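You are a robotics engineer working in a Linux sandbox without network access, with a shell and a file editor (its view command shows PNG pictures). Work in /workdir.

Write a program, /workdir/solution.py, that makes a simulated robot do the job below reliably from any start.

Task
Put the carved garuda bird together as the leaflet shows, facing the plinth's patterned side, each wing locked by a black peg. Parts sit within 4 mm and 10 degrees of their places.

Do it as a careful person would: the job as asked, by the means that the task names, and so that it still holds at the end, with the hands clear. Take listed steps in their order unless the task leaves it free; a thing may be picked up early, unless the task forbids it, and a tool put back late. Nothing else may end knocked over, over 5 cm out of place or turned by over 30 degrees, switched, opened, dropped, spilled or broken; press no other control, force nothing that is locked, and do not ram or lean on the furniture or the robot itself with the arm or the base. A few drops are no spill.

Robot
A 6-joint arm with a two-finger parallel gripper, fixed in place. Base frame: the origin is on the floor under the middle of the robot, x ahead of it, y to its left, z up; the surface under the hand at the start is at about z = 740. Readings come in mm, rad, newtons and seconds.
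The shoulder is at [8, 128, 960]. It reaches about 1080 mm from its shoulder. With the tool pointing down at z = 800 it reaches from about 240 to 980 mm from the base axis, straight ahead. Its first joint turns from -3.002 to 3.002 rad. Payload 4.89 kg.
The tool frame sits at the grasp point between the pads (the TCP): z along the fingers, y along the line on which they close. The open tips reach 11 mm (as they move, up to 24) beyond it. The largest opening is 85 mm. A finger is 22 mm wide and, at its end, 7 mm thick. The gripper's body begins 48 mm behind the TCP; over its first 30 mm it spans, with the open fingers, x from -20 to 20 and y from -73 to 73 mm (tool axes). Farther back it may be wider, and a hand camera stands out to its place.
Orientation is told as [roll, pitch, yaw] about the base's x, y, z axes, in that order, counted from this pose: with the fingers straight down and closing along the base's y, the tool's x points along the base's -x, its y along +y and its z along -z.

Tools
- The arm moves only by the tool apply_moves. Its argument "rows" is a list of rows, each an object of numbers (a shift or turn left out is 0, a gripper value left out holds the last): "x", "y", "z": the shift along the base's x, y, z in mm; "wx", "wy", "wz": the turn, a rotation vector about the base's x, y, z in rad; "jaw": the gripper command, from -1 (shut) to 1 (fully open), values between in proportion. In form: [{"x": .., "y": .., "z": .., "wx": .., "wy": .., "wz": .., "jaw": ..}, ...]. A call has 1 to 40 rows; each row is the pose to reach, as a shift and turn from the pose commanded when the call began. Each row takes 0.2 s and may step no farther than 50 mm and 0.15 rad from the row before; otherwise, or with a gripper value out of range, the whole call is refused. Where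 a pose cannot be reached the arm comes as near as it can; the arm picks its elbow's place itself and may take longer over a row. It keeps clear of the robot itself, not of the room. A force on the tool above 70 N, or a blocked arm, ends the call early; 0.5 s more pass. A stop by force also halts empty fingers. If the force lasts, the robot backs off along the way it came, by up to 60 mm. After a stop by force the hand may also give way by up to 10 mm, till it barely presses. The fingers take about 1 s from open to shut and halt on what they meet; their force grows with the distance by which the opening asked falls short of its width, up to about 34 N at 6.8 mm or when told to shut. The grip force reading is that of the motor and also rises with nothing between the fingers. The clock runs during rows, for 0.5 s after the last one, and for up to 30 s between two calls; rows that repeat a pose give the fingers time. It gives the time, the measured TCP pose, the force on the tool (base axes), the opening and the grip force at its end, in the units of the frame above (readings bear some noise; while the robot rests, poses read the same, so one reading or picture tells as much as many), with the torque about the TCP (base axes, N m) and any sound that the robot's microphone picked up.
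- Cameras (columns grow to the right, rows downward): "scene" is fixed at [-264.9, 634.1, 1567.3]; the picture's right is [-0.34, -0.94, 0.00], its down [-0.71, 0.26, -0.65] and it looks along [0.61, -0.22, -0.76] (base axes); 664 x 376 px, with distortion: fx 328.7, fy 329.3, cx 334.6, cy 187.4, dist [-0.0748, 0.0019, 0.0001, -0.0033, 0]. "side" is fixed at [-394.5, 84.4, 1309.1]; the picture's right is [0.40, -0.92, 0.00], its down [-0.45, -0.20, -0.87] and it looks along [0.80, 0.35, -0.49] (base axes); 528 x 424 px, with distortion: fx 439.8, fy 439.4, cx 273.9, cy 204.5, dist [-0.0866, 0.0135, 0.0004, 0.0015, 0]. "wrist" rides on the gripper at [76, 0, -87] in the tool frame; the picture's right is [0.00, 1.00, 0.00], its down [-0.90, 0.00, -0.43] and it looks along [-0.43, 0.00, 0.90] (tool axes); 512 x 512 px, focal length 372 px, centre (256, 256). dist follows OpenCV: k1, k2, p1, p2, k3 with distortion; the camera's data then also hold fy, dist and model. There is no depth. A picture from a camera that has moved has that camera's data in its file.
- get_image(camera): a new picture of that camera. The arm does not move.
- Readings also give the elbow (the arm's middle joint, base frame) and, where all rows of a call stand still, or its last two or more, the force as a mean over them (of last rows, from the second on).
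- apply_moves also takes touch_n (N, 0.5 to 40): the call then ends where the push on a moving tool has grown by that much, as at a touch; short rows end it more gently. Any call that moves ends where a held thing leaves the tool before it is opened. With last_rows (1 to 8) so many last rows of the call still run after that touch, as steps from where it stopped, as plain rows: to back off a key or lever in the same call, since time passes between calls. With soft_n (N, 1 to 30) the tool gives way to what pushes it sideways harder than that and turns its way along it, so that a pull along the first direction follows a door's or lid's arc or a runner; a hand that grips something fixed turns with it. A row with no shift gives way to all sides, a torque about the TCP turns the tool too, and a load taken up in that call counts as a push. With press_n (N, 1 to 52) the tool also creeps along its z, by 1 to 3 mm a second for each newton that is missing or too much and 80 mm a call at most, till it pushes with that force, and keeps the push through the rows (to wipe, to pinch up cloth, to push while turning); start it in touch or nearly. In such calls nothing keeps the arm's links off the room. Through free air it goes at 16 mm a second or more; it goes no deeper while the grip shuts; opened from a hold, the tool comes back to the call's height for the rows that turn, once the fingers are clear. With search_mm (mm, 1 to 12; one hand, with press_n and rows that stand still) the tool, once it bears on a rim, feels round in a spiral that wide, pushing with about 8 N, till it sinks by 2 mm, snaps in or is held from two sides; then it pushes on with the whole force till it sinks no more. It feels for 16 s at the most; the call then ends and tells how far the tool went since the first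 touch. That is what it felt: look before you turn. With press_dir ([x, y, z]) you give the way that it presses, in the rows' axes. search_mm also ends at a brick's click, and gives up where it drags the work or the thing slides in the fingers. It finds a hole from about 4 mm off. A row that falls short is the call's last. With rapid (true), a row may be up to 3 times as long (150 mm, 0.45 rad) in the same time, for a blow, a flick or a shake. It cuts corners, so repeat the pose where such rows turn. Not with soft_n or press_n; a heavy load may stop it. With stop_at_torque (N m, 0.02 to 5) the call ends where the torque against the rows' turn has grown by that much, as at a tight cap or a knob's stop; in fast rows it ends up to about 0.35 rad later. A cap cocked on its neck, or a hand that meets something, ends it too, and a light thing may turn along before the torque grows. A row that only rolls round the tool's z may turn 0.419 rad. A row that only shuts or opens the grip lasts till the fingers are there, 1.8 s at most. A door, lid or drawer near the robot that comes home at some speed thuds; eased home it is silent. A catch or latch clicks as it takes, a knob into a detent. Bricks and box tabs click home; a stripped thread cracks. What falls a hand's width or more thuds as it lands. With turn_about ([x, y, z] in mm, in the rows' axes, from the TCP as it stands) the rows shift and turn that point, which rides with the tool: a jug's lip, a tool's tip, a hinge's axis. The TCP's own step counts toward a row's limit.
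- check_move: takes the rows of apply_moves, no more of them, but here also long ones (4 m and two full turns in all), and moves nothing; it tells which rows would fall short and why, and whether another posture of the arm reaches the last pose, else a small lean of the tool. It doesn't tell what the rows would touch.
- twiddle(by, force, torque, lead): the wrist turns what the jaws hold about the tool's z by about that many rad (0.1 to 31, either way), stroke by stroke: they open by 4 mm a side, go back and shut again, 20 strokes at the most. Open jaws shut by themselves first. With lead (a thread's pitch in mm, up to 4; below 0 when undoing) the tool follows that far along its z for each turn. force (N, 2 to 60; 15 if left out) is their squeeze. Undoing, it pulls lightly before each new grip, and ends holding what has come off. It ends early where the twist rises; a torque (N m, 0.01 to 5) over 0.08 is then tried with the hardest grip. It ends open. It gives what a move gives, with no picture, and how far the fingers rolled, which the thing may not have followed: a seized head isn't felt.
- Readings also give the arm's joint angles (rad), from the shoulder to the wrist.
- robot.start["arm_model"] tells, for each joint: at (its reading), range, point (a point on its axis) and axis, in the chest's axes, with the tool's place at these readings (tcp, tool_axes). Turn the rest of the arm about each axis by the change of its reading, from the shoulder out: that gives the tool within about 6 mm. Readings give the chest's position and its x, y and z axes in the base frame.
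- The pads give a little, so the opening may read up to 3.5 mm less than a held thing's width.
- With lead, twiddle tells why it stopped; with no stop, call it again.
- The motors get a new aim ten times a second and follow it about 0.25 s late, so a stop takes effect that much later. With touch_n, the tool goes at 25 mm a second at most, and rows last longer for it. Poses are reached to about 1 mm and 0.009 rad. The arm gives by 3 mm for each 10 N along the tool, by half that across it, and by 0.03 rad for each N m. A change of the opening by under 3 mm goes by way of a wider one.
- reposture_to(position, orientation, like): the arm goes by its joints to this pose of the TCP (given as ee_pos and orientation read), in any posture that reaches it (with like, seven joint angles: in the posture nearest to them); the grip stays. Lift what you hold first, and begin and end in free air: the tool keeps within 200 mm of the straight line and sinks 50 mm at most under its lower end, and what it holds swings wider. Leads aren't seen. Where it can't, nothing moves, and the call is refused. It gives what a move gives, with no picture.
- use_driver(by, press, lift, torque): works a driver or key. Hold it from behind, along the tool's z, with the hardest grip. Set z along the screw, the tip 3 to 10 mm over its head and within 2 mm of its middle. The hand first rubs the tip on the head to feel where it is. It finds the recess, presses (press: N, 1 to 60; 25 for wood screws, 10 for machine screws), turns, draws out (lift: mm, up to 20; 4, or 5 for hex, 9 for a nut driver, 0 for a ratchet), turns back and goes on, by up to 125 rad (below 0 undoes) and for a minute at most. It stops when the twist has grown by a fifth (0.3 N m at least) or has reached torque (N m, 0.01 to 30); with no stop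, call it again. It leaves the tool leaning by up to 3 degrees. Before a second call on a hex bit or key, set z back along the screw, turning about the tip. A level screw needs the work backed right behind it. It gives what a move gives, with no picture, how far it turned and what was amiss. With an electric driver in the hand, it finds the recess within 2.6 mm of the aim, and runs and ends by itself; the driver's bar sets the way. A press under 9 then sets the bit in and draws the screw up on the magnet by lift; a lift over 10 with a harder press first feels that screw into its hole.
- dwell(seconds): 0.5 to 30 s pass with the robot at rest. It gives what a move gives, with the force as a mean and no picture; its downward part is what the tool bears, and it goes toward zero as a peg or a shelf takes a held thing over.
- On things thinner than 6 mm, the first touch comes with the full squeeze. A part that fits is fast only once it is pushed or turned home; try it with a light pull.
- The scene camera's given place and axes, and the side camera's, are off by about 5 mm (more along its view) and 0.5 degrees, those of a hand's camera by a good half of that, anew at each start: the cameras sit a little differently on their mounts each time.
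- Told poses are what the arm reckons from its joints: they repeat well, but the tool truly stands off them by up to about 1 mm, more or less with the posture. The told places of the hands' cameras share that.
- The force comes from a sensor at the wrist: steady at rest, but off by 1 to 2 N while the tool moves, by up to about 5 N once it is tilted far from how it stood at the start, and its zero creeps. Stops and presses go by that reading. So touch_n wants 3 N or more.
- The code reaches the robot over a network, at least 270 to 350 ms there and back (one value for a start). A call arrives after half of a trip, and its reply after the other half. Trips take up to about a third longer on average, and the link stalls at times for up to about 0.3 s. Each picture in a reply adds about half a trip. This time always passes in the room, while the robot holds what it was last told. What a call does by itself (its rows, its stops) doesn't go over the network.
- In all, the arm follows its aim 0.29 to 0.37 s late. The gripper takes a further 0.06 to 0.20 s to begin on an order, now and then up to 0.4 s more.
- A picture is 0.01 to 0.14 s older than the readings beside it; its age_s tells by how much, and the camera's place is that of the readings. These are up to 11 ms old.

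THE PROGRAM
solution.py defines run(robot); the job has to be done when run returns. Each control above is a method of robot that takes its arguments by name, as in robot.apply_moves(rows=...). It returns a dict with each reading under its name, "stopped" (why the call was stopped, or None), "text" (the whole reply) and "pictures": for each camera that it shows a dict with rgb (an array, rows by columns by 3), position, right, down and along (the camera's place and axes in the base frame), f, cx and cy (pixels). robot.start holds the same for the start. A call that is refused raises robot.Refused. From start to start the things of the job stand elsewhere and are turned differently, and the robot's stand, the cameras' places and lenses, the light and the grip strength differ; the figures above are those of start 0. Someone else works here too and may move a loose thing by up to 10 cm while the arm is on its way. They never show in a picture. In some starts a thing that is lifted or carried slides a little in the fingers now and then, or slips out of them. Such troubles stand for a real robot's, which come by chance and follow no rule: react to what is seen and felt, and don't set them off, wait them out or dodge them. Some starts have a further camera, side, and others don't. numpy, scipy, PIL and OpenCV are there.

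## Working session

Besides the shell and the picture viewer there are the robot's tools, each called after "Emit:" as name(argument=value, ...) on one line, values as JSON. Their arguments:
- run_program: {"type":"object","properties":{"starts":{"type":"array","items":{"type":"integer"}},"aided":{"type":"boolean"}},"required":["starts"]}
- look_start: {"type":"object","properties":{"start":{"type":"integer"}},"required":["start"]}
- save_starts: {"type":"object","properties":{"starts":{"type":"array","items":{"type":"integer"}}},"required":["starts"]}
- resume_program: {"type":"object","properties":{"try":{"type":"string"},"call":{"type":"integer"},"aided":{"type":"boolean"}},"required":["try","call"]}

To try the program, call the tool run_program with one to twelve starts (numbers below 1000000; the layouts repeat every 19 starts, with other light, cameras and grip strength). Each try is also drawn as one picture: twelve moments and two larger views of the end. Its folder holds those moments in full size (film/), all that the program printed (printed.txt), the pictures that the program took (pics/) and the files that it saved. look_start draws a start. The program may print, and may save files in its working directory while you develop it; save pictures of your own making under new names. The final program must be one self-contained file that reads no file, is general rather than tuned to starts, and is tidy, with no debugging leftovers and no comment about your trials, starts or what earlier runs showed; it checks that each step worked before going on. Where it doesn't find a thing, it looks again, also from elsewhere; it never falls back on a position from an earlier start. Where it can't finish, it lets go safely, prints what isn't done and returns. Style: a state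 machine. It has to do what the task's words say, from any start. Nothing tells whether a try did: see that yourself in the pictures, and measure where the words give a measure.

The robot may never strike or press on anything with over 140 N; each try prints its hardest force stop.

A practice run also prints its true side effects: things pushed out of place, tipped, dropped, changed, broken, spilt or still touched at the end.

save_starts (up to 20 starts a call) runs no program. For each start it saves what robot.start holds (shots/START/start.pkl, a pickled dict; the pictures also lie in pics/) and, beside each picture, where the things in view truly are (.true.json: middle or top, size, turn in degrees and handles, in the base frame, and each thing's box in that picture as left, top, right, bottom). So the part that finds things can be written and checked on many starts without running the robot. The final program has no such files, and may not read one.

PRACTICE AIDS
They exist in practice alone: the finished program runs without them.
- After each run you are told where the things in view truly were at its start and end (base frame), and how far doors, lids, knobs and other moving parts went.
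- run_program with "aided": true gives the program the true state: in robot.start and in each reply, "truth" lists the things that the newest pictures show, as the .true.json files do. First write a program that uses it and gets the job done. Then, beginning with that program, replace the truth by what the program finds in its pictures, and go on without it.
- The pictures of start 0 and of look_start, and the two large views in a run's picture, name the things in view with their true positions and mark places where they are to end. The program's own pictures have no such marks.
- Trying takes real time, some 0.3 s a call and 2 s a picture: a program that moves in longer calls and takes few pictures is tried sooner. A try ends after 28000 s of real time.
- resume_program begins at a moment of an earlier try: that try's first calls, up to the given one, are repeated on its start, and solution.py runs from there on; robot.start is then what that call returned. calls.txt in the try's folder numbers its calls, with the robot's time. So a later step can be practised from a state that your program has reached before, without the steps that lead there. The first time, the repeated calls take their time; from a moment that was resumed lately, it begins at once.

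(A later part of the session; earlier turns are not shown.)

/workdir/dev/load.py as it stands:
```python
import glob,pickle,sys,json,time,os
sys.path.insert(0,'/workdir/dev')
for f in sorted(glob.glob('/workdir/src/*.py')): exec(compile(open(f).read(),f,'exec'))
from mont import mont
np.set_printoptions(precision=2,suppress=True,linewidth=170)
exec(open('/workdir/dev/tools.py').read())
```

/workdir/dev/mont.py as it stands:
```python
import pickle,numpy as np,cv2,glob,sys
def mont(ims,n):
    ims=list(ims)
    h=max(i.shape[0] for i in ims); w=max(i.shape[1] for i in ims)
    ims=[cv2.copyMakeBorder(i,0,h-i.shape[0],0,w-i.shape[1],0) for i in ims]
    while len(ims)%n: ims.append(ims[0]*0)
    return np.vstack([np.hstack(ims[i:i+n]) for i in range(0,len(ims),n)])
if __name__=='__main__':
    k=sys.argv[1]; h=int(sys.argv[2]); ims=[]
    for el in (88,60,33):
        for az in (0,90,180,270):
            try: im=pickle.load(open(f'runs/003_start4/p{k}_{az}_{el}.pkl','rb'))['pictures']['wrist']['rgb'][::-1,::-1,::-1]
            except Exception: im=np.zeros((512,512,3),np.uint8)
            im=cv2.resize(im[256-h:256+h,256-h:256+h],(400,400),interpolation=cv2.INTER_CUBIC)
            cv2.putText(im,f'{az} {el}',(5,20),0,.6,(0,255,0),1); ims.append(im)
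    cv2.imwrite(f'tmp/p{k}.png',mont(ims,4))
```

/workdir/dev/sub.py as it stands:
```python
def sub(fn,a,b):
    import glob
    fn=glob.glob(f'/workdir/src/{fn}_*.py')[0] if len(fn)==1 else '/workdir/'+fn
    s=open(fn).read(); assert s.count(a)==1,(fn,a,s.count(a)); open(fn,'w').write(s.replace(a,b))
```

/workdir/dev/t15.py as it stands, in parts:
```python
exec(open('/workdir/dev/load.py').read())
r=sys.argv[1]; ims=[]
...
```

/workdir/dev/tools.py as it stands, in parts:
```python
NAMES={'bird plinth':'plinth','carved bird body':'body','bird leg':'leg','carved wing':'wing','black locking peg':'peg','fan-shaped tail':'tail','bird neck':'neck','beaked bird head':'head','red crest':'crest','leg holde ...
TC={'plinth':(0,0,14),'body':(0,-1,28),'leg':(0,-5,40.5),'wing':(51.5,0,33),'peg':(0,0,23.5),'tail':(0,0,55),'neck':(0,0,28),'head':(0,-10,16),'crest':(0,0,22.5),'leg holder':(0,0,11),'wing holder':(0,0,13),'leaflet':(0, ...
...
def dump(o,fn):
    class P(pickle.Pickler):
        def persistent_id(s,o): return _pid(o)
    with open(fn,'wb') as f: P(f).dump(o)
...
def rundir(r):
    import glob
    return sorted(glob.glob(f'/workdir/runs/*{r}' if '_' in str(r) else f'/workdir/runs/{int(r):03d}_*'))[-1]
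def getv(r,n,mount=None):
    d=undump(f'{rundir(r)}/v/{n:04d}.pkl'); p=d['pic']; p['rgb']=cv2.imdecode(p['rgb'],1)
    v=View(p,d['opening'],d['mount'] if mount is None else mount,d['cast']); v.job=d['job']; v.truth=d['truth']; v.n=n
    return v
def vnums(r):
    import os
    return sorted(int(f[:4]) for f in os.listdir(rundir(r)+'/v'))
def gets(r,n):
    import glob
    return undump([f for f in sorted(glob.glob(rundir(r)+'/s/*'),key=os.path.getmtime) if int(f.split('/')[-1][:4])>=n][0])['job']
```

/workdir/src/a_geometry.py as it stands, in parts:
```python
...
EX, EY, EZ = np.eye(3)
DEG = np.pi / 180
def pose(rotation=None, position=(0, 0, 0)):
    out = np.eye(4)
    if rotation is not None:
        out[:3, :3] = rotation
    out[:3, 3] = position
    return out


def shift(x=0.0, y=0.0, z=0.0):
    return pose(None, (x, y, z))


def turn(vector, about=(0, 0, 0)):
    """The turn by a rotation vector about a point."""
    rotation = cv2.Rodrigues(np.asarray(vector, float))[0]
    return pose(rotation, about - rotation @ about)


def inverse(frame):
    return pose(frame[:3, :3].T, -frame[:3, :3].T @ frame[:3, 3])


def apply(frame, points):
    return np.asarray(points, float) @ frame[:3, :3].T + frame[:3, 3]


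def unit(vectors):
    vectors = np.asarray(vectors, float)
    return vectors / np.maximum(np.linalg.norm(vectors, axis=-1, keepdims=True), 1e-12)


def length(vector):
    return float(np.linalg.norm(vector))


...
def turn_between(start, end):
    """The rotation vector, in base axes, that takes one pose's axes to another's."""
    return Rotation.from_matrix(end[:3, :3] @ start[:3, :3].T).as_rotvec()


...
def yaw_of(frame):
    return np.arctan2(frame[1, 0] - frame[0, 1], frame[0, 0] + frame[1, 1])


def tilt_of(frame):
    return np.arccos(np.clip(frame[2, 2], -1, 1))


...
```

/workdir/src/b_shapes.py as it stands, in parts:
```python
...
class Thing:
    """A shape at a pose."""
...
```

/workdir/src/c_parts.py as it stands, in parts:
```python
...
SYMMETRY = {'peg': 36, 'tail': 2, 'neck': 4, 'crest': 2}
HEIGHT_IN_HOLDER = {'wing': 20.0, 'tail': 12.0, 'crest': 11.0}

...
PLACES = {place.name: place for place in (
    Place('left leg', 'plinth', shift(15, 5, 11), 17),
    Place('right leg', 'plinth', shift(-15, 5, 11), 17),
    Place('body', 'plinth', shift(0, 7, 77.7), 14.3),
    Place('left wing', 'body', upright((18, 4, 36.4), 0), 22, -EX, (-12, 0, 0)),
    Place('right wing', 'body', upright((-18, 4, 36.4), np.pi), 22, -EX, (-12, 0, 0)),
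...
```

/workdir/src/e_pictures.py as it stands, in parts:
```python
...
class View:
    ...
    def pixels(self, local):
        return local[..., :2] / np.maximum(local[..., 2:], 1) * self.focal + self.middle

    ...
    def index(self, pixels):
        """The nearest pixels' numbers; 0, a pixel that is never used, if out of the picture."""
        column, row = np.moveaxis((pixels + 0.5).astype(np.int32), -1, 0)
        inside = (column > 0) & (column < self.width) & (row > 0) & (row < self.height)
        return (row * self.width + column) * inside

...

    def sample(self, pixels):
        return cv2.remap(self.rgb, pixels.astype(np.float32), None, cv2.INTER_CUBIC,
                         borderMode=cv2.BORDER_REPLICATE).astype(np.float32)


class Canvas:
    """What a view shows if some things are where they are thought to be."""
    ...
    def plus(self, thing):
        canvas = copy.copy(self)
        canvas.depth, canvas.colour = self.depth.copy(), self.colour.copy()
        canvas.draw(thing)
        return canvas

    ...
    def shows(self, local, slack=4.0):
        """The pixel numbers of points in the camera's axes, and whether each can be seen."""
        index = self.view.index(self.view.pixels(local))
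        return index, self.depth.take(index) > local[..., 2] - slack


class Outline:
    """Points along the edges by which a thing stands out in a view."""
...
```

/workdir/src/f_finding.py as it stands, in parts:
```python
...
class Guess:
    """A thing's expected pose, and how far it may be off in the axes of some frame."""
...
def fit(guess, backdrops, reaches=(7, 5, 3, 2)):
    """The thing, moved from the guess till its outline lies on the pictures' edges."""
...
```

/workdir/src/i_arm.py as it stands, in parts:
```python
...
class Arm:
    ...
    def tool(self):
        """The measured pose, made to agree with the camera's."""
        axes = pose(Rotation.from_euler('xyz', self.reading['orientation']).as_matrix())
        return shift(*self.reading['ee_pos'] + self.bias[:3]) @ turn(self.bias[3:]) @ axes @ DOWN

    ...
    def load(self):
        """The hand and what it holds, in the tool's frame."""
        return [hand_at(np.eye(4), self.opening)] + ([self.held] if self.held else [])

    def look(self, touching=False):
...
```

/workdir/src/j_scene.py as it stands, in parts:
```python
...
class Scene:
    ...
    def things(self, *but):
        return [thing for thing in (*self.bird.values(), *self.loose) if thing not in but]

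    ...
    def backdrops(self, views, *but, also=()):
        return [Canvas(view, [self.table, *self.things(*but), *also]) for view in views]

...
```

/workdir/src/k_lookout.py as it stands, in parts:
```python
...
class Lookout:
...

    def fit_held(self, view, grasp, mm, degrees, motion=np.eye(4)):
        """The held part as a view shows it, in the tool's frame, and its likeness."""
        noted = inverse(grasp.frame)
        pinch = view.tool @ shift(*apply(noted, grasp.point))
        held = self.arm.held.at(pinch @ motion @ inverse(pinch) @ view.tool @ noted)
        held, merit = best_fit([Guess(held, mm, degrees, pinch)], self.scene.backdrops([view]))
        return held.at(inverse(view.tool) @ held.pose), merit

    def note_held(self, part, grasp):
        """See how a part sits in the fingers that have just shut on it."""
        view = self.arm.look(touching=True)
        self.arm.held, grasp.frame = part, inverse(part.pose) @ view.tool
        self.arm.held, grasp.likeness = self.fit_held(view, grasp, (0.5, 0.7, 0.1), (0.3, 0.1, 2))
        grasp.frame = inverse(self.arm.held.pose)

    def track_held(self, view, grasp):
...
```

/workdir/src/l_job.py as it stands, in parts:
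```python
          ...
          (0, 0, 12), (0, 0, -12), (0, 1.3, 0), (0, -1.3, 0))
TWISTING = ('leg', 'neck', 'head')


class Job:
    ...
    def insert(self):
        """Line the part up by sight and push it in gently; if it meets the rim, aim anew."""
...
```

View /workdir/tmp/r.png

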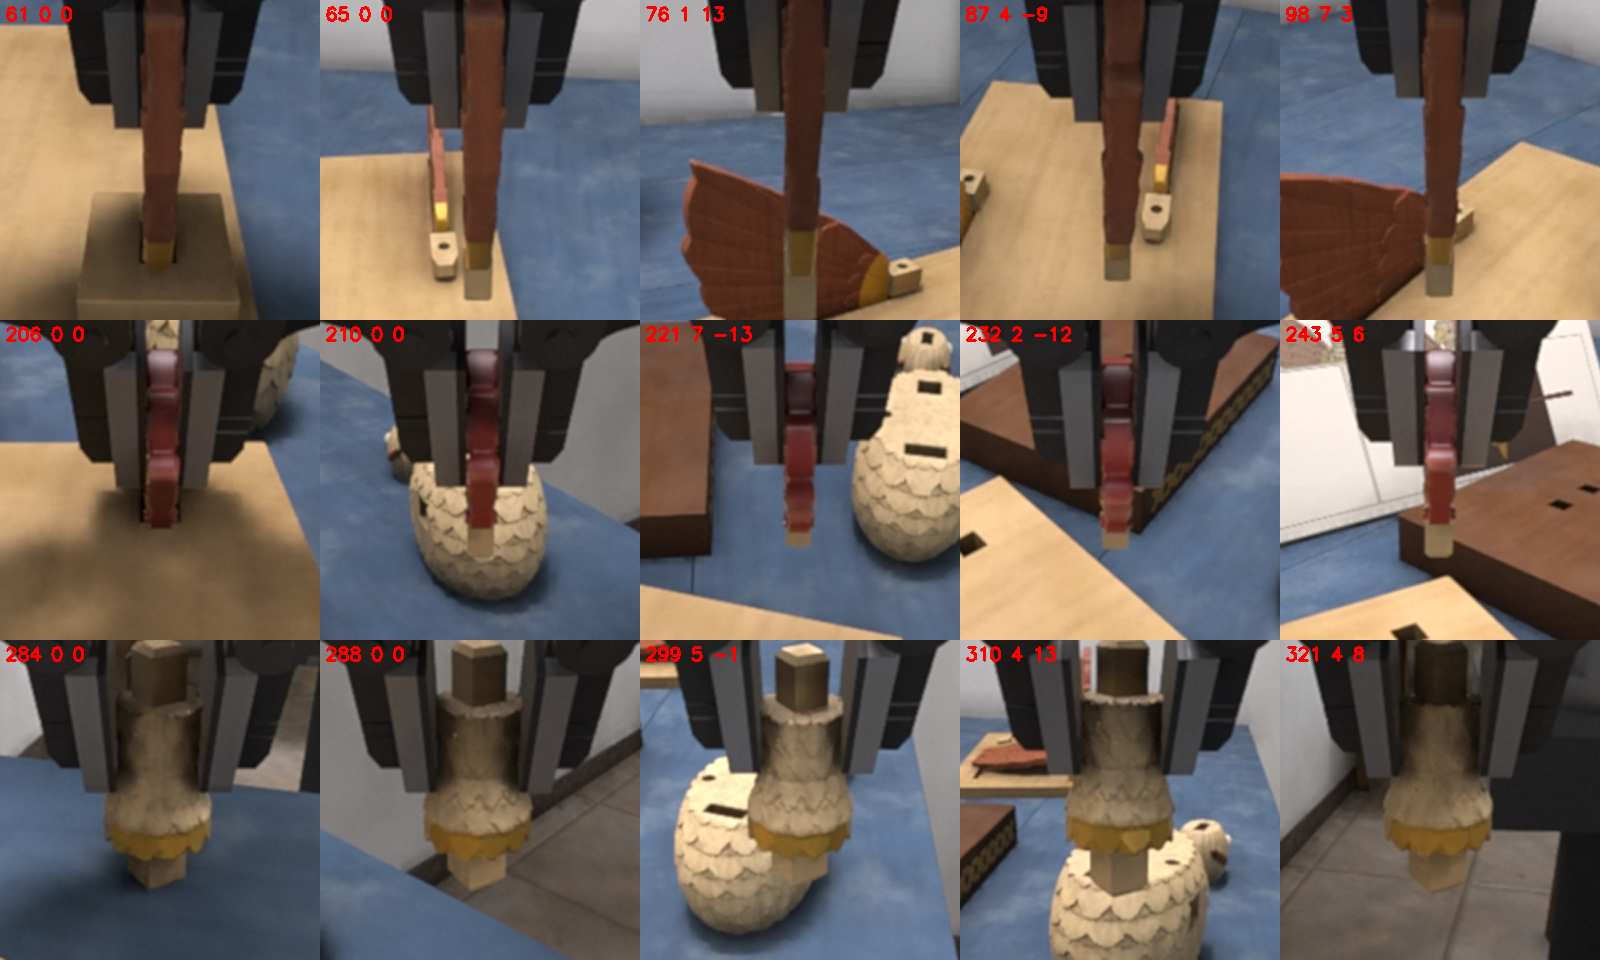

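```bash
cd /workdir && cat > dev/mk16.py <<'E'
exec(open('/workdir/dev/load.py').read())
import re
C=[]
for r in ['022_start4']+[a for a in sys.argv[1:] if os.path.isdir(rundir(a)+'/d')]:
  for f in sorted(glob.glob(rundir(r)+'/d/*.pkl')):
    S=pickle.load(open(f,'rb'))
    for s in S: C.append(dict(r=r,kind=s['kind'],n0=S[0]['n0'],n1=s['n1'],held0=S[0]['held'],point=s['point'],true=s['held'],tag=f"s{s['s']:.0f}a{s['a']:.0f}"))
for r in [f'021_start{k}' for k in range(2,8)]+[a for a in sys.argv[1:] if not os.path.isdir(rundir(a)+'/d')]:
    L=re.findall(r'== (\w+) (\w+) #(\d+)',open(rundir(r)+'/log.txt').read()); vn=vnums(r)
    for a,b,c in zip(L,L[1:],L[2:]):
        if (a[0],b[0])==('PICK','CARRY') and c[0] in('INSERT',):
            j=gets(r,int(b[2])); ns=[n for n in vn if n>int(c[2])][:2]
            for n in ns: C.append(dict(r=r,kind=b[1],n0=int(b[2]),n1=n,held0=j.arm.held.pose,point=j.plan.grasp.point,true=None,tag='real'))
pickle.dump(C,open('/workdir/tmp/c16.pkl','wb')); print(len(C))
E
python3 dev/mk16.py
cat > dev/t16.py <<'E'
exec(open('/workdir/dev/load.py').read())
cv2.setNumThreads(1)
P=dict(blur=.8,norm=3.,floor=.02,wm=1.,dil=0,pa=.02,pp=.01,side=.3,wc=0.,top=900); kinds=[]
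for a in sys.argv[1:]:
    if '=' in a: P[a.split('=')[0]]=float(a.split('=')[1])
    else: kinds.append(a)
def grain(rgb):
    logs=np.log(cv2.GaussianBlur(rgb.astype(np.float32),(0,0),P['blur'])+25)
    gy,gx=np.gradient(logs,axis=(0,1)); z=((gx+1j*gy)**2).sum(-1)
    m=np.sqrt(abs(z)); z=z/(m+1e-6)/(cv2.GaussianBlur(m,(0,0),P['norm'])+P['floor'])
    return np.stack([z.real,z.imag],-1).astype(np.float32)
def marks(v,thing,back):
    c=back.plus(thing); mask=c.depth<back.depth; F=grain(v.rgb); m=np.linalg.norm(F,axis=2)
    d=np.where(mask,c.depth,1e4).astype(np.float32)
    if P['dil']: d=np.where(mask,d,cv2.erode(d,np.ones((3,3),np.uint8)))
    r,q=np.nonzero((d<1e4)&(m>.4)); o=np.argsort(-(m-.7*F[...,0])[r,q])[:int(P['top'])]; r,q=r[o],q[o]
    loc=np.c_[(np.c_[q,r]-v.middle)/v.focal,np.ones(len(r))]*d[r,q,None]
    return apply(inverse(thing.pose)@v.pose,loc),F[r,q]
def estimate(v0,v1,kind,held0,point):
    sc=v0.job.scene; part=min([t for t in sc.things() if t.kind==kind]+[None],key=lambda t:20 if t is None else length(t.centre-Thing(kind,v0.tool@held0).centre))
    X,W=marks(v0,Thing(kind,v0.tool@held0),sc.backdrops([v0],part)[0])
    t1=Thing(kind,v1.tool@held0); B=Canvas(v1,[]); o=Outline(t1,B,1.)
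    z=(o.normals@(1,1j))**2; X=np.vstack([X,apply(inverse(t1.pose),o.points)]); W=np.vstack([W,np.c_[z.real,z.imag]*P['wm']*2])
    m=np.linalg.norm(W,axis=1); W=W*(P['side']+(1-P['side'])*(1-W[:,0]/m)/2)[:,None]; W/=np.linalg.norm(W,axis=1).sum()
    F=grain(v1.rgb); pin=apply(held0,point); Y=apply(held0,X)-pin; cam=inverse(v1.pose)@v1.tool@shift(*pin)
    downs=np.array([unit(-v.tool[2,[0,2]]) for v in (v0,v1)]); mid=unit(downs.sum(0)); perp=mid[::-1]*(1,-1); wide=abs(downs[0]@perp)
    def mot(h): d=h[0]*mid+h[1]*perp; return shift(d[0],0,d[1])@turn(h[2]*DEG*EY)
    def score(H):
        R=Rotation.from_rotvec(H[:,2:]*DEG*EY).as_matrix(); d=H[:,:1]*mid+H[:,1:2]*perp; T=np.c_[d[:,0],0*d[:,0],d[:,1]]
        loc=Y.astype(np.float32)@np.swapaxes(cam[:3,:3]@R,1,2).astype(np.float32)+apply(cam,T)[:,None].astype(np.float32)
        S=cv2.remap(F,v1.pixels(loc).astype(np.float32),None,cv2.INTER_LINEAR).reshape(len(H),-1)@W.ravel()
        return S,S-P['pa']*(np.hypot(H[:,2]/10,H[:,0]/6))-P['pp']*(H[:,1]/(.5+(wide+.1)*abs(H[:,0])))**2
    H=np.array(list(itertools.product(np.arange(-1.5,13,.5),np.arange(-3,3.1,.75) if wide>.3 else (-.6,0,.6),np.arange(-20,20.1,1))))
    s=np.concatenate([score(h)[1] for h in np.array_split(H,len(H)//500)]); h=H[s.argmax()]
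    for st in (.5,.25,.12):
        H=h+np.array(list(itertools.product(range(-2,3),repeat=3)))*st*(.5,.6,1); a,s=score(H); h=H[s.argmax()]
    return shift(*pin)@mot(h)@shift(*-pin)@held0,h,a[s.argmax()],score(np.zeros((1,3)))[0][0]
C=pickle.load(open('/workdir/tmp/c16.pkl','rb')); R=collections.defaultdict(list); t0=time.time()
for c in C:
    if kinds and c['kind'] not in kinds and c['tag'][0] not in kinds: continue
    v0,v1=getv(c['r'],c['n0']),getv(c['r'],c['n1']); kind=c['kind']; place=[p for p in PLACES.values() if p.kind==kind][0]
    held,h,s,s0=estimate(v0,v1,kind,c['held0'],c['point'])
    t=Thing(kind,v1.tool@held); cc=apply(t.pose,TC[kind]); T=[x for x in v1.truth if NAMES.get(x['name'])==kind]; T=min(T,key=lambda x:length(cc-x['centre'])) if T else dict(centre=cc,tilt=-1)
    if c['true'] is not None:
        e=apply(inverse(c['true'])@held,place.tip)-place.tip; e-=place.way*(e@place.way)
        R[kind+' syn'].append(f"{c['tag']}>{h[0]:.0f},{h[2]:.0f} e{length(e):.1f} {s:.2f}/{s0:.2f}")
    else:
        R[kind].append(f"{s:.2f}/{s0:.2f}" if abs(h[0])<.7 and abs(h[2])<1 and T['tilt']<2 else f"[{c['r'][-1]}#{c['n1']} {h[0]:.1f},{h[1]:.1f},{h[2]:.1f} T{T['tilt']} dz{cc[2]-T['centre'][2]:.0f} {s:.2f}/{s0:.2f}]")
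for k,v in R.items(): print(k,' | '.join(v))
print(time.time()-t0)
E
python3 dev/t16.py
```

```text
136
body syn s0a0>0,0 e0.0 1.49/1.49 | s5a-8>5,-8 e0.6 1.33/0.36 | s7a1>8,1 e0.4 1.42/0.23
crest syn s0a0>0,0 e0.0 0.81/0.81 | s7a-13>7,-3 e4.5 0.42/0.20 | s2a-12>1,-12 e1.1 0.60/0.30 | s5a6>5,6 e0.4 0.80/0.13 | s4a11>4,12 e0.6 0.75/0.35 | s4a-6>3,-7 e0.5 0.51/0.15
head syn s0a0>0,0 e0.0 1.23/1.23 | s1a-10>1,-11 e0.6 1.10/0.21 | s1a-4>1,-4 e0.9 0.99/0.27 | s2a-11>2,-11 e0.4 1.11/0.20
leg syn s0a0>0,0 e0.0 1.14/1.14 | s1a-10>2,-10 e0.4 1.13/0.18 | s5a3>4,3 e0.4 1.17/0.30 | s7a-2>6,-3 e0.5 1.08/0.19
neck syn s0a0>0,0 e0.0 1.12/1.12 | s5a-1>5,-1 e0.9 0.98/0.10 | s4a13>3,12 e0.8 0.98/0.01 | s4a8>3,7 e1.0 0.78/0.10 | s1a11>1,11 e1.1 0.99/0.56 | s7a-2>6,-3 e1.7 1.07/0.09
tail syn s0a0>0,0 e0.0 0.83/0.83 | s1a13>1,14 e0.4 0.60/0.27 | s4a-9>4,-8 e0.6 0.66/0.34 | s7a3>6,3 e0.2 0.74/0.34 | s7a-9>7,-8 e1.0 0.62/0.34 | s1a7>1,7 e0.6 0.71/0.43 | s6a6>6,6 e0.8 0.70/0.45
leg 0.91/0.91 | 0.98/0.98 | [2#164 1.2,0.0,0.0 T0 dz0 0.93/0.55] | [2#166 1.1,0.1,0.1 T0 dz-0 0.90/0.51] | 1.10/1.10 | 1.12/1.12 | 1.10/1.10 | 1.09/1.09 | 1.14/1.14 | 1.10/1.10 | 1.03/1.03 | 0.97/0.97 | 1.14/1.14 | 1.18/1.18 | 1.12/1.12 | 0.97/0.95 | 0.97/0.97 | 0.95/0.95 | 0.88/0.88 | 0.80/0.80 | 1.32/1.32 | 1.32/1.32 | 1.11/1.11 | 0.95/0.95
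body 1.54/1.53 | 1.54/1.54 | [3#131 3.9,0.2,0.2 T0 dz0 1.39/0.30] | [3#133 4.0,0.1,0.2 T0 dz0 1.36/0.28] | 1.41/1.41 | 1.37/1.37 | 1.65/1.65 | 1.65/1.65 | 1.81/1.81 | 1.86/1.86 | 1.70/1.70 | 1.67/1.67
wing 1.17/1.17 | 1.22/1.22 | 1.27/1.27 | 1.30/1.30 | 1.17/1.17 | 1.07/1.06 | [3#162 4.1,-0.5,1.2 T6 dz4 0.42/0.32] | [3#164 6.2,-0.6,6.8 T6 dz-1 0.45/0.36] | [3#225 0.4,0.1,1.1 T0 dz-1 0.57/0.53] | [3#227 0.4,0.0,1.4 T1 dz-1 0.52/0.48] | 1.12/1.12 | 1.19/1.19 | 1.23/1.23 | 1.20/1.20 | [4#192 7.3,-1.1,13.0 T12 dz-1 1.13/0.27] | [4#194 4.6,-1.1,10.0 T12 dz3 1.17/0.30] | 1.28/1.28 | 1.29/1.29 | 1.39/1.39 | 1.41/1.41 | 1.45/1.45 | 1.49/1.49 | [6#161 0.0,0.0,0.0 T2 dz2 1.25/1.25] | [6#163 0.0,0.0,0.0 T2 dz2 1.28/1.28] | 1.43/1.43 | 1.46/1.46 | 1.50/1.50 | 1.54/1.54
peg [2#298 1.6,0.1,8.6 T10 dz0 0.76/0.57] | [2#300 2.0,-0.2,9.4 T10 dz0 0.81/0.59] | [3#382 1.4,-1.2,2.6 T1 dz0 0.94/0.91] | [3#384 1.6,-1.4,2.8 T0 dz-0 0.96/0.93] | [3#437 1.6,-1.0,0.5 T1 dz-1 0.83/0.81] | [3#439 1.2,-0.8,1.5 T1 dz-0 0.88/0.86] | [4#317 4.5,-3.5,5.8 T7 dz1 0.78/0.59] | [4#319 4.4,-3.6,4.3 T7 dz1 0.76/0.54] | [4#399 1.5,-1.5,3.2 T1 dz-0 0.66/0.58] | [4#401 0.8,-0.9,2.2 T1 dz0 0.71/0.65] | [5#269 -0.1,-0.2,1.8 T1 dz0 1.31/1.21] | [5#271 0.1,-0.4,1.5 T1 dz0 1.37/1.27] | [5#300 0.4,-0.4,1.4 T0 dz1 1.18/1.14] | [5#302 0.5,-0.4,1.0 T0 dz-0 1.24/1.23] | [6#279 0.2,-0.3,1.5 T0 dz1 0.90/0.88] | 0.97/0.95 | 1.33/1.32 | 1.35/1.35
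tail 0.60/0.59 | 0.65/0.65 | 0.63/0.63 | 0.64/0.64 | 0.69/0.69 | 0.75/0.75
neck 1.06/1.06 | 1.04/1.04 | 1.12/1.12 | 1.11/1.11 | 0.74/0.74 | 0.79/0.79
head 1.14/1.09 | 1.16/1.14 | 1.19/1.19 | 1.16/1.16 | 1.12/1.12 | 1.11/1.11
crest 0.81/0.81 | 0.80/0.80 | 0.77/0.77 | 0.69/0.68 | 0.72/0.67 | 0.67/0.64
46.84910845756531
```

```bash
cd /workdir && python3 - <<'E'
s=open('dev/t16.py').read()
s=s.replace('''        R[kind+' syn'].append(''','''        E1.append((length(e),length(turn_between(c['true'],held))/DEG))
        if length(e)>1.5: R['syn'].append(kind+''').replace("t0=time.time()","t0=time.time(); E1=[]; E2=[]")
s=s.replace('''        R[kind].append(f"{s:.2f}/{s0:.2f}" if abs(h[0])<.7 and abs(h[2])<1 and T['tilt']<2 else f"[''','''        E2.append((abs(tilt_of(t.pose)/DEG-T['tilt']),abs(cc[2]-T['centre'][2])))
        if max(E2[-1])>1.7: R['real'].append(kind+f"[''')
s=s.replace("print(time.time()-t0)","print(sys.argv[1:],'syn',np.mean(E1,0),'real',np.mean(E2,0))")
open('dev/t16.py','w').write(s)
E
(for a in "pa=.005" "pa=.005 dil=1" "pa=.005 wm=.3" "pa=.005 floor=.008"; do python3 dev/t16.py $a; done > tmp/o1.txt) & (for a in "pa=.005 side=1" "pa=.005 wm=2" "pa=.005 pp=.04" "pa=.005 norm=1.8"; do python3 dev/t16.py $a; done > tmp/o2.txt); wait; cat tmp/o1.txt tmp/o2.txt | sed -E 's/ [0-9.]+\/-?[0-9.]+//g' | cut -c1-330
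```

```text
syn crests7a-13>7,-3 e4.5 | necks7a-2>6,-2 e1.8
real wing[2#482 0.4,0.1,0.5 T0 dz-2] | wing[2#484 0.3,0.0,0.0 T1 dz-2] | peg[3#382 1.7,-1.4,3.2 T1 dz0] | peg[3#384 1.8,-1.5,3.1 T0 dz-0] | peg[4#319 4.4,-3.6,4.3 T7 dz1] | peg[4#399 1.5,-1.5,3.2 T1 dz-0] | wing[6#161 0.0,0.0,0.0 T2 dz2] | wing[6#163 0.0,0.0,0.0 T2 dz2] | crest[6#597 6.6,0.9,-12.9 T0 dz-6]
['pa=.005'] syn [0.69 0.77] real [0.62 0.51]
syn crests7a-13>8,-2 e4.3 | necks7a-2>6,-3 e1.8
real wing[2#482 0.4,0.1,0.2 T0 dz-2] | wing[2#484 0.4,0.0,-0.1 T1 dz-2] | peg[3#382 3.0,-2.5,3.5 T1 dz0] | peg[3#384 3.0,-2.5,3.6 T0 dz-0] | peg[4#319 4.9,-3.9,5.3 T7 dz1] | peg[4#399 1.6,-1.7,3.1 T1 dz-0] | wing[6#161 0.0,0.0,0.0 T2 dz2] | wing[6#163 0.0,0.0,0.0 T2 dz2] | peg[6#279 1.1,-1.1,2.1 T0 dz1]
['pa=.005', 'dil=1'] syn [0.68 0.79] real [0.5  0.45]
syn crests7a-13>7,-3 e4.7 | necks7a-2>6,-2 e1.6
real wing[2#484 0.3,0.0,0.0 T1 dz-2] | wing[6#161 0.0,0.0,0.0 T2 dz2] | wing[6#163 0.0,0.0,0.0 T2 dz2] | crest[6#597 6.7,0.9,-12.6 T0 dz-6]
['pa=.005', 'wm=.3'] syn [0.64 0.77] real [0.53 0.51]
syn crests7a-13>7,-3 e4.5 | necks7a-2>6,-2 e1.8
real wing[2#482 0.4,0.1,0.3 T0 dz-2] | wing[2#484 0.4,0.0,-0.1 T1 dz-2] | peg[3#382 1.5,-1.3,3.0 T1 dz0] | peg[3#384 1.8,-1.5,3.1 T0 dz-0] | peg[4#319 4.4,-3.6,4.3 T7 dz1] | peg[4#399 1.5,-1.5,3.2 T1 dz-0] | wing[6#163 0.0,0.0,0.0 T2 dz2] | crest[6#597 6.6,1.0,-12.9 T0 dz-6]
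['pa=.005', 'floor=.008'] syn [0.68 0.78] real [0.61 0.51]
syn crests7a-13>-2,2 e5.9 | necks7a-2>6,-3 e1.8
real wing[2#482 0.4,0.2,0.8 T0 dz-2] | wing[2#484 0.2,0.1,0.2 T1 dz-2] | wing[3#162 4.1,-0.9,1.5 T6 dz4] | peg[3#384 1.2,-1.1,2.4 T0 dz-0] | wing[4#192 7.6,-0.9,14.1 T12 dz-1] | wing[4#194 4.5,-0.8,11.0 T12 dz3] | peg[4#317 4.3,-4.0,-21.7 T7 dz2] | peg[4#319 4.2,-4.0,-21.7 T7 dz2] | peg[4#399 1.6,-1.6,2.8 T1 dz-0] | wing[6#163 0
['pa=.005', 'side=1'] syn [0.75 0.94] real [0.74 0.51]
syn crests7a-13>6,-10 e1.8 | necks7a-2>6,-3 e1.7
real wing[2#482 0.4,0.1,0.5 T0 dz-2] | wing[2#484 0.4,0.0,-0.1 T1 dz-2] | peg[3#382 2.0,-1.7,3.5 T1 dz0] | peg[3#384 2.5,-2.0,3.9 T0 dz-0] | wing[4#194 4.6,-1.1,10.0 T12 dz3] | peg[4#317 4.6,-3.7,5.4 T7 dz1] | peg[4#319 4.2,-3.5,4.0 T7 dz1] | peg[4#399 1.6,-1.6,3.5 T1 dz-0] | peg[4#401 1.4,-1.4,3.2 T1 dz-0] | wing[6#161 0.0,0.0,
['pa=.005', 'wm=2'] syn [0.63 0.59] real [0.67 0.54]
syn crests7a-13>7,-3 e4.5 | necks7a-2>6,-3 e1.5
real wing[2#482 0.4,0.1,0.3 T0 dz-2] | wing[2#484 0.3,0.0,0.0 T1 dz-2] | peg[3#384 1.1,-1.0,2.4 T0 dz0] | wing[4#192 7.3,-0.8,13.9 T12 dz-1] | peg[4#319 4.9,-3.9,5.3 T7 dz1] | peg[4#399 1.4,-1.4,3.2 T1 dz-0] | wing[6#161 0.0,0.0,0.0 T2 dz2] | wing[6#163 0.0,0.0,0.0 T2 dz2] | crest[6#597 6.9,0.6,-12.6 T0 dz-6]
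['pa=.005', 'pp=.04'] syn [0.67 0.79] real [0.57 0.49]
syn crests7a-13>8,-2 e4.3 | necks7a-2>6,-3 e1.7
real wing[2#482 0.4,0.1,0.5 T0 dz-2] | wing[2#484 0.3,0.0,0.0 T1 dz-2] | peg[3#384 1.5,-1.3,2.5 T0 dz-0] | peg[4#319 4.4,-3.6,4.3 T7 dz1] | peg[4#399 1.5,-1.5,3.4 T1 dz-0] | wing[6#161 0.0,0.0,0.0 T2 dz2] | wing[6#163 0.0,0.0,0.0 T2 dz2]
['pa=.005', 'norm=1.8'] syn [0.68 0.83] real [0.5  0.44]
```

```bash
cd /workdir && python3 - <<'E'
import sys; sys.path.insert(0,'/workdir/dev')
from sub import sub
s=open('src/k_lookout.py').read()
i=s.index('    def fit_held(')
s=s[:i]+'''    def note_held(self, part, grasp):
        """See how a part sits in the fingers that have just shut on it."""
        backdrops = self.scene.backdrops([self.arm.look(touching=True)])
        pinch = pose(backdrops[0].view.tool[:3, :3], apply(part.pose, grasp.point))
        part = fit(Guess(part, (0.5, 0.7, 0.1), (0.3, 0.1, 2), pinch), backdrops)
        self.arm.held = HeldPart(part, grasp.point, backdrops[0])
'''
open('src/k_lookout.py','w').write(s)
sub('e','''    def sample(self, pixels):''','''    def grain(self):
        """For each pixel, how clear an edge it lies on, as a vector at twice the edge's angle."""
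        logs = np.log(cv2.GaussianBlur(self.rgb.astype(np.float32), (0, 0), 0.8) + 25)
        down, right = np.gradient(logs, axis=(0, 1))
        doubled = np.stack([right ** 2 - down ** 2, 2 * right * down], -1).sum(2)
        slope = np.sqrt(np.linalg.norm(doubled, axis=-1)) + 1e-6
        return doubled / (slope * (cv2.GaussianBlur(slope, (0, 0), 2.2) + 0.02))[..., None]

    def sample(self, pixels):''')
open('src/f_finding.py','a').write('''

class HeldPart(Thing):
    """A part in the tool's frame, followed by the edges that it showed when it was gripped."""

    # A slide: mm down, across and between the pads; degrees about their normal and its own axis.
    FINE_STEPS = np.array(list(itertools.product((0, -1, 1), repeat=5))) * (0.4, 0.4, 0.3, 0.8, 4)

    def __init__(self, part, point, backdrop):
        view = backdrop.view
        super().__init__(part.kind, inverse(view.tool) @ part.pose)
        self.pinch, self.up = apply(self.pose, point), view.tool[2, :3]

        depth, grain = backdrop.plus(part).depth, view.grain()
        depth[depth >= backdrop.depth] = 1e4
        depth = np.where(depth < 1e4, depth, cv2.erode(depth, None))
        clearness = np.linalg.norm(grain, axis=-1) * (depth < 1e4)
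        rows, columns = np.nonzero(clearness > 0.4)
        best = np.argsort((0.7 * grain[..., 0] - clearness)[rows, columns])[:900]
        rows, columns = rows[best], columns[best]
        rays = np.c_[(np.c_[columns, rows] - view.middle) / view.focal, np.ones(len(rows))]

        # The shape's own outline stands in for what a holder hides.
        outline = Outline(part, Canvas(view, []), 2.0)
        x, y = outline.normals.T
        weights = np.where(backdrop.shows(view.local(outline.points), 1.0)[1], 1.5, 6.0)
        self.marks = apply(inverse(part.pose),
                           np.vstack([apply(view.pose, rays * depth[rows, columns, None]), outline.points]))
        self.grain = np.vstack([grain[rows, columns], np.c_[x * x - y * y, 2 * x * y] * weights[:, None]])
        self.grain *= 0.65 - 0.35 * unit(self.grain)[:, :1]

    def track(self, backdrop):
        """Find how the part has slid since it was last seen; gives how well it matches then."""
        def motions(slides):
            turns = Rotation.from_rotvec(slides[:, 3:4] * DEG * EY) * Rotation.from_rotvec(slides[:, 4:] * spin)
            return turns.as_matrix(), self.pinch + slides[:, :3] @ np.array([down, across, EY])

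        def merits(slides):
            rotations, positions = motions(slides)
            local = (marks @ (np.swapaxes(rotations, 1, 2) @ camera[:3, :3].T).astype(np.float32)
                     + apply(camera, positions)[:, None].astype(np.float32))
            found = cv2.remap(grain, view.pixels(local).astype(np.float32), None, cv2.INTER_LINEAR)
            return (found.reshape(len(slides), -1) @ wanted.ravel()
                    - 0.02 * np.linalg.norm(slides / (6, 6, 2, 10, 10), axis=1)
                    - 0.02 * (slides[:, 1] / (0.5 + swing * np.abs(slides[:, 0]))) ** 2)

        view = backdrop.view
        camera, grain = inverse(view.pose) @ view.tool, view.grain()
        down = -unit((self.up + view.tool[2, :3]) * (1, 0, 1))
        across, spin = np.cross(EY, down), self.pose[:3, 2] * DEG * (self.kind in TWISTING)
        swing = 0.1 + abs(self.up @ across)
        seen = backdrop.shows(apply(camera @ self.pose, self.marks), 1.0)[1]
        if seen.sum() < 30:
            return 0.0
        marks = (apply(self.pose, self.marks[seen]) - self.pinch).astype(np.float32)
        wanted = (self.grain[seen] / np.linalg.norm(self.grain[seen], axis=1).sum()).astype(np.float32)
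        slides = np.array([(far, aside, 0, angle, twist) for far in np.arange(-1.8, 13, 0.6)
                           for aside in np.arange(-4, 4.1, 0.8) if abs(aside) < 0.7 + swing * abs(far)
                           for angle in np.arange(-24, 24.1, 1.2)
                           for twist in ((0, -12, 12) if spin.any() else (0,))])
        best = slides[np.concatenate([merits(some) for some in np.array_split(slides, 30)]).argmax()]
        for size in (1, 1, 0.5, 0.5, 0.25, 0.25):
            slides = best + self.FINE_STEPS * size
            best = slides[merits(slides).argmax()]
        (rotation,), (position,) = motions(best[None])
        self.pose, self.up = pose(rotation, position) @ shift(*-self.pinch) @ self.pose, view.tool[2, :3]
        return merits(best[None])[0]
''')
sub('l',"TWISTING = ('leg', 'neck', 'head')\n","")
sub('c',"HEIGHT_IN_HOLDER =","TWISTING = ('leg', 'neck', 'head')\nHEIGHT_IN_HOLDER =")
E
cat > dev/t17.py <<'E'
exec(open('/workdir/dev/load.py').read())
cv2.setNumThreads(1)
C=pickle.load(open('/workdir/tmp/c16.pkl','rb')); R=collections.defaultdict(list); t0=time.time(); E1=[];E2=[]; M=collections.defaultdict(list); kinds=sys.argv[1:]
for c in C:
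    if kinds and c['kind'] not in kinds: continue
    v0,v1=getv(c['r'],c['n0']),getv(c['r'],c['n1']); kind=c['kind']; place=[p for p in PLACES.values() if p.kind==kind][0]
    sc=v0.job.scene; t0_=Thing(kind,v0.tool@c['held0']); part=min([t for t in sc.things() if t.kind==kind]+[None],key=lambda t:20 if t is None else length(t.centre-t0_.centre))
    H=HeldPart(t0_,c['point'],sc.backdrops([v0],part)[0]); m=H.track(sc.backdrops([v1],part)[0]); M[kind].append(m); held=H.pose
    h=np.r_[apply(held,c['point'])-H.pinch,turn_between(c['held0'],held)/DEG].round(1)
    t=Thing(kind,v1.tool@held); cc=apply(t.pose,TC[kind]); T=[x for x in v1.truth if NAMES.get(x['name'])==kind]; T=min(T,key=lambda x:length(cc-x['centre'])) if T else dict(centre=cc,tilt=-1,yaw=0)
    dy=(yaw_of(t.pose)/DEG-T['yaw']+45)%90-45 if kind!='peg' and T['tilt']<5 else 0
    if c['true'] is not None:
        e=apply(inverse(c['true'])@held,place.tip)-place.tip; e-=place.way*(e@place.way); E1.append((length(e),length(turn_between(c['true'],held))/DEG))
        if length(e)>1.5 or abs(dy)>4: R['syn'].append(f"{kind} {c['tag']}>{h} e{length(e):.1f} dyaw{dy:.0f}")
    else:
        E2.append((abs(tilt_of(t.pose)/DEG-T['tilt']),abs(cc[2]-T['centre'][2])))
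        if max(E2[-1])>1.7 or abs(dy)>4: R['real'].append(f"{kind} {c['r'][-1]}#{c['n1']} {h} T{T['tilt']} dz{cc[2]-T['centre'][2]:.0f} dyaw{dy:.0f}")
for k,v in R.items(): print(k,'\n   '.join(v))
print(np.mean(E1,0),np.mean(E2,0),{k:round(float(min(v)),2) for k,v in M.items()},time.time()-t0)
E
python3 dev/t17.py
```

```text
syn neck s7a-2>[ 2.3  0.2  5.4 -0.9 -2.8 -1.8] e1.5 dyaw1
real wing 2#484 [-0.1  0.   0.4  0.  -0.   0. ] T1 dz-2 dyaw-0
   peg 3#382 [-1.4  0.1  1.9 -0.   2.6  0. ] T1 dz0 dyaw0
   peg 3#384 [-1.7  0.1  2.3 -0.   2.8  0. ] T0 dz-0 dyaw0
   peg 5#300 [-0.7  0.   0.7 -0.   1.8  0. ] T0 dz1 dyaw0
   wing 6#161 [ 0.  0. -0. -0. -0.  0.] T2 dz2 dyaw0
   wing 6#163 [ 0.  0. -0. -0. -0.  0.] T2 dz2 dyaw1
[0.56 0.6 ] [0.42 0.44] {'body': 1.15, 'crest': 0.39, 'head': 0.85, 'leg': 0.79, 'neck': 0.67, 'tail': 0.44, 'wing': 0.25, 'peg': 0.4} 80.99130058288574
```

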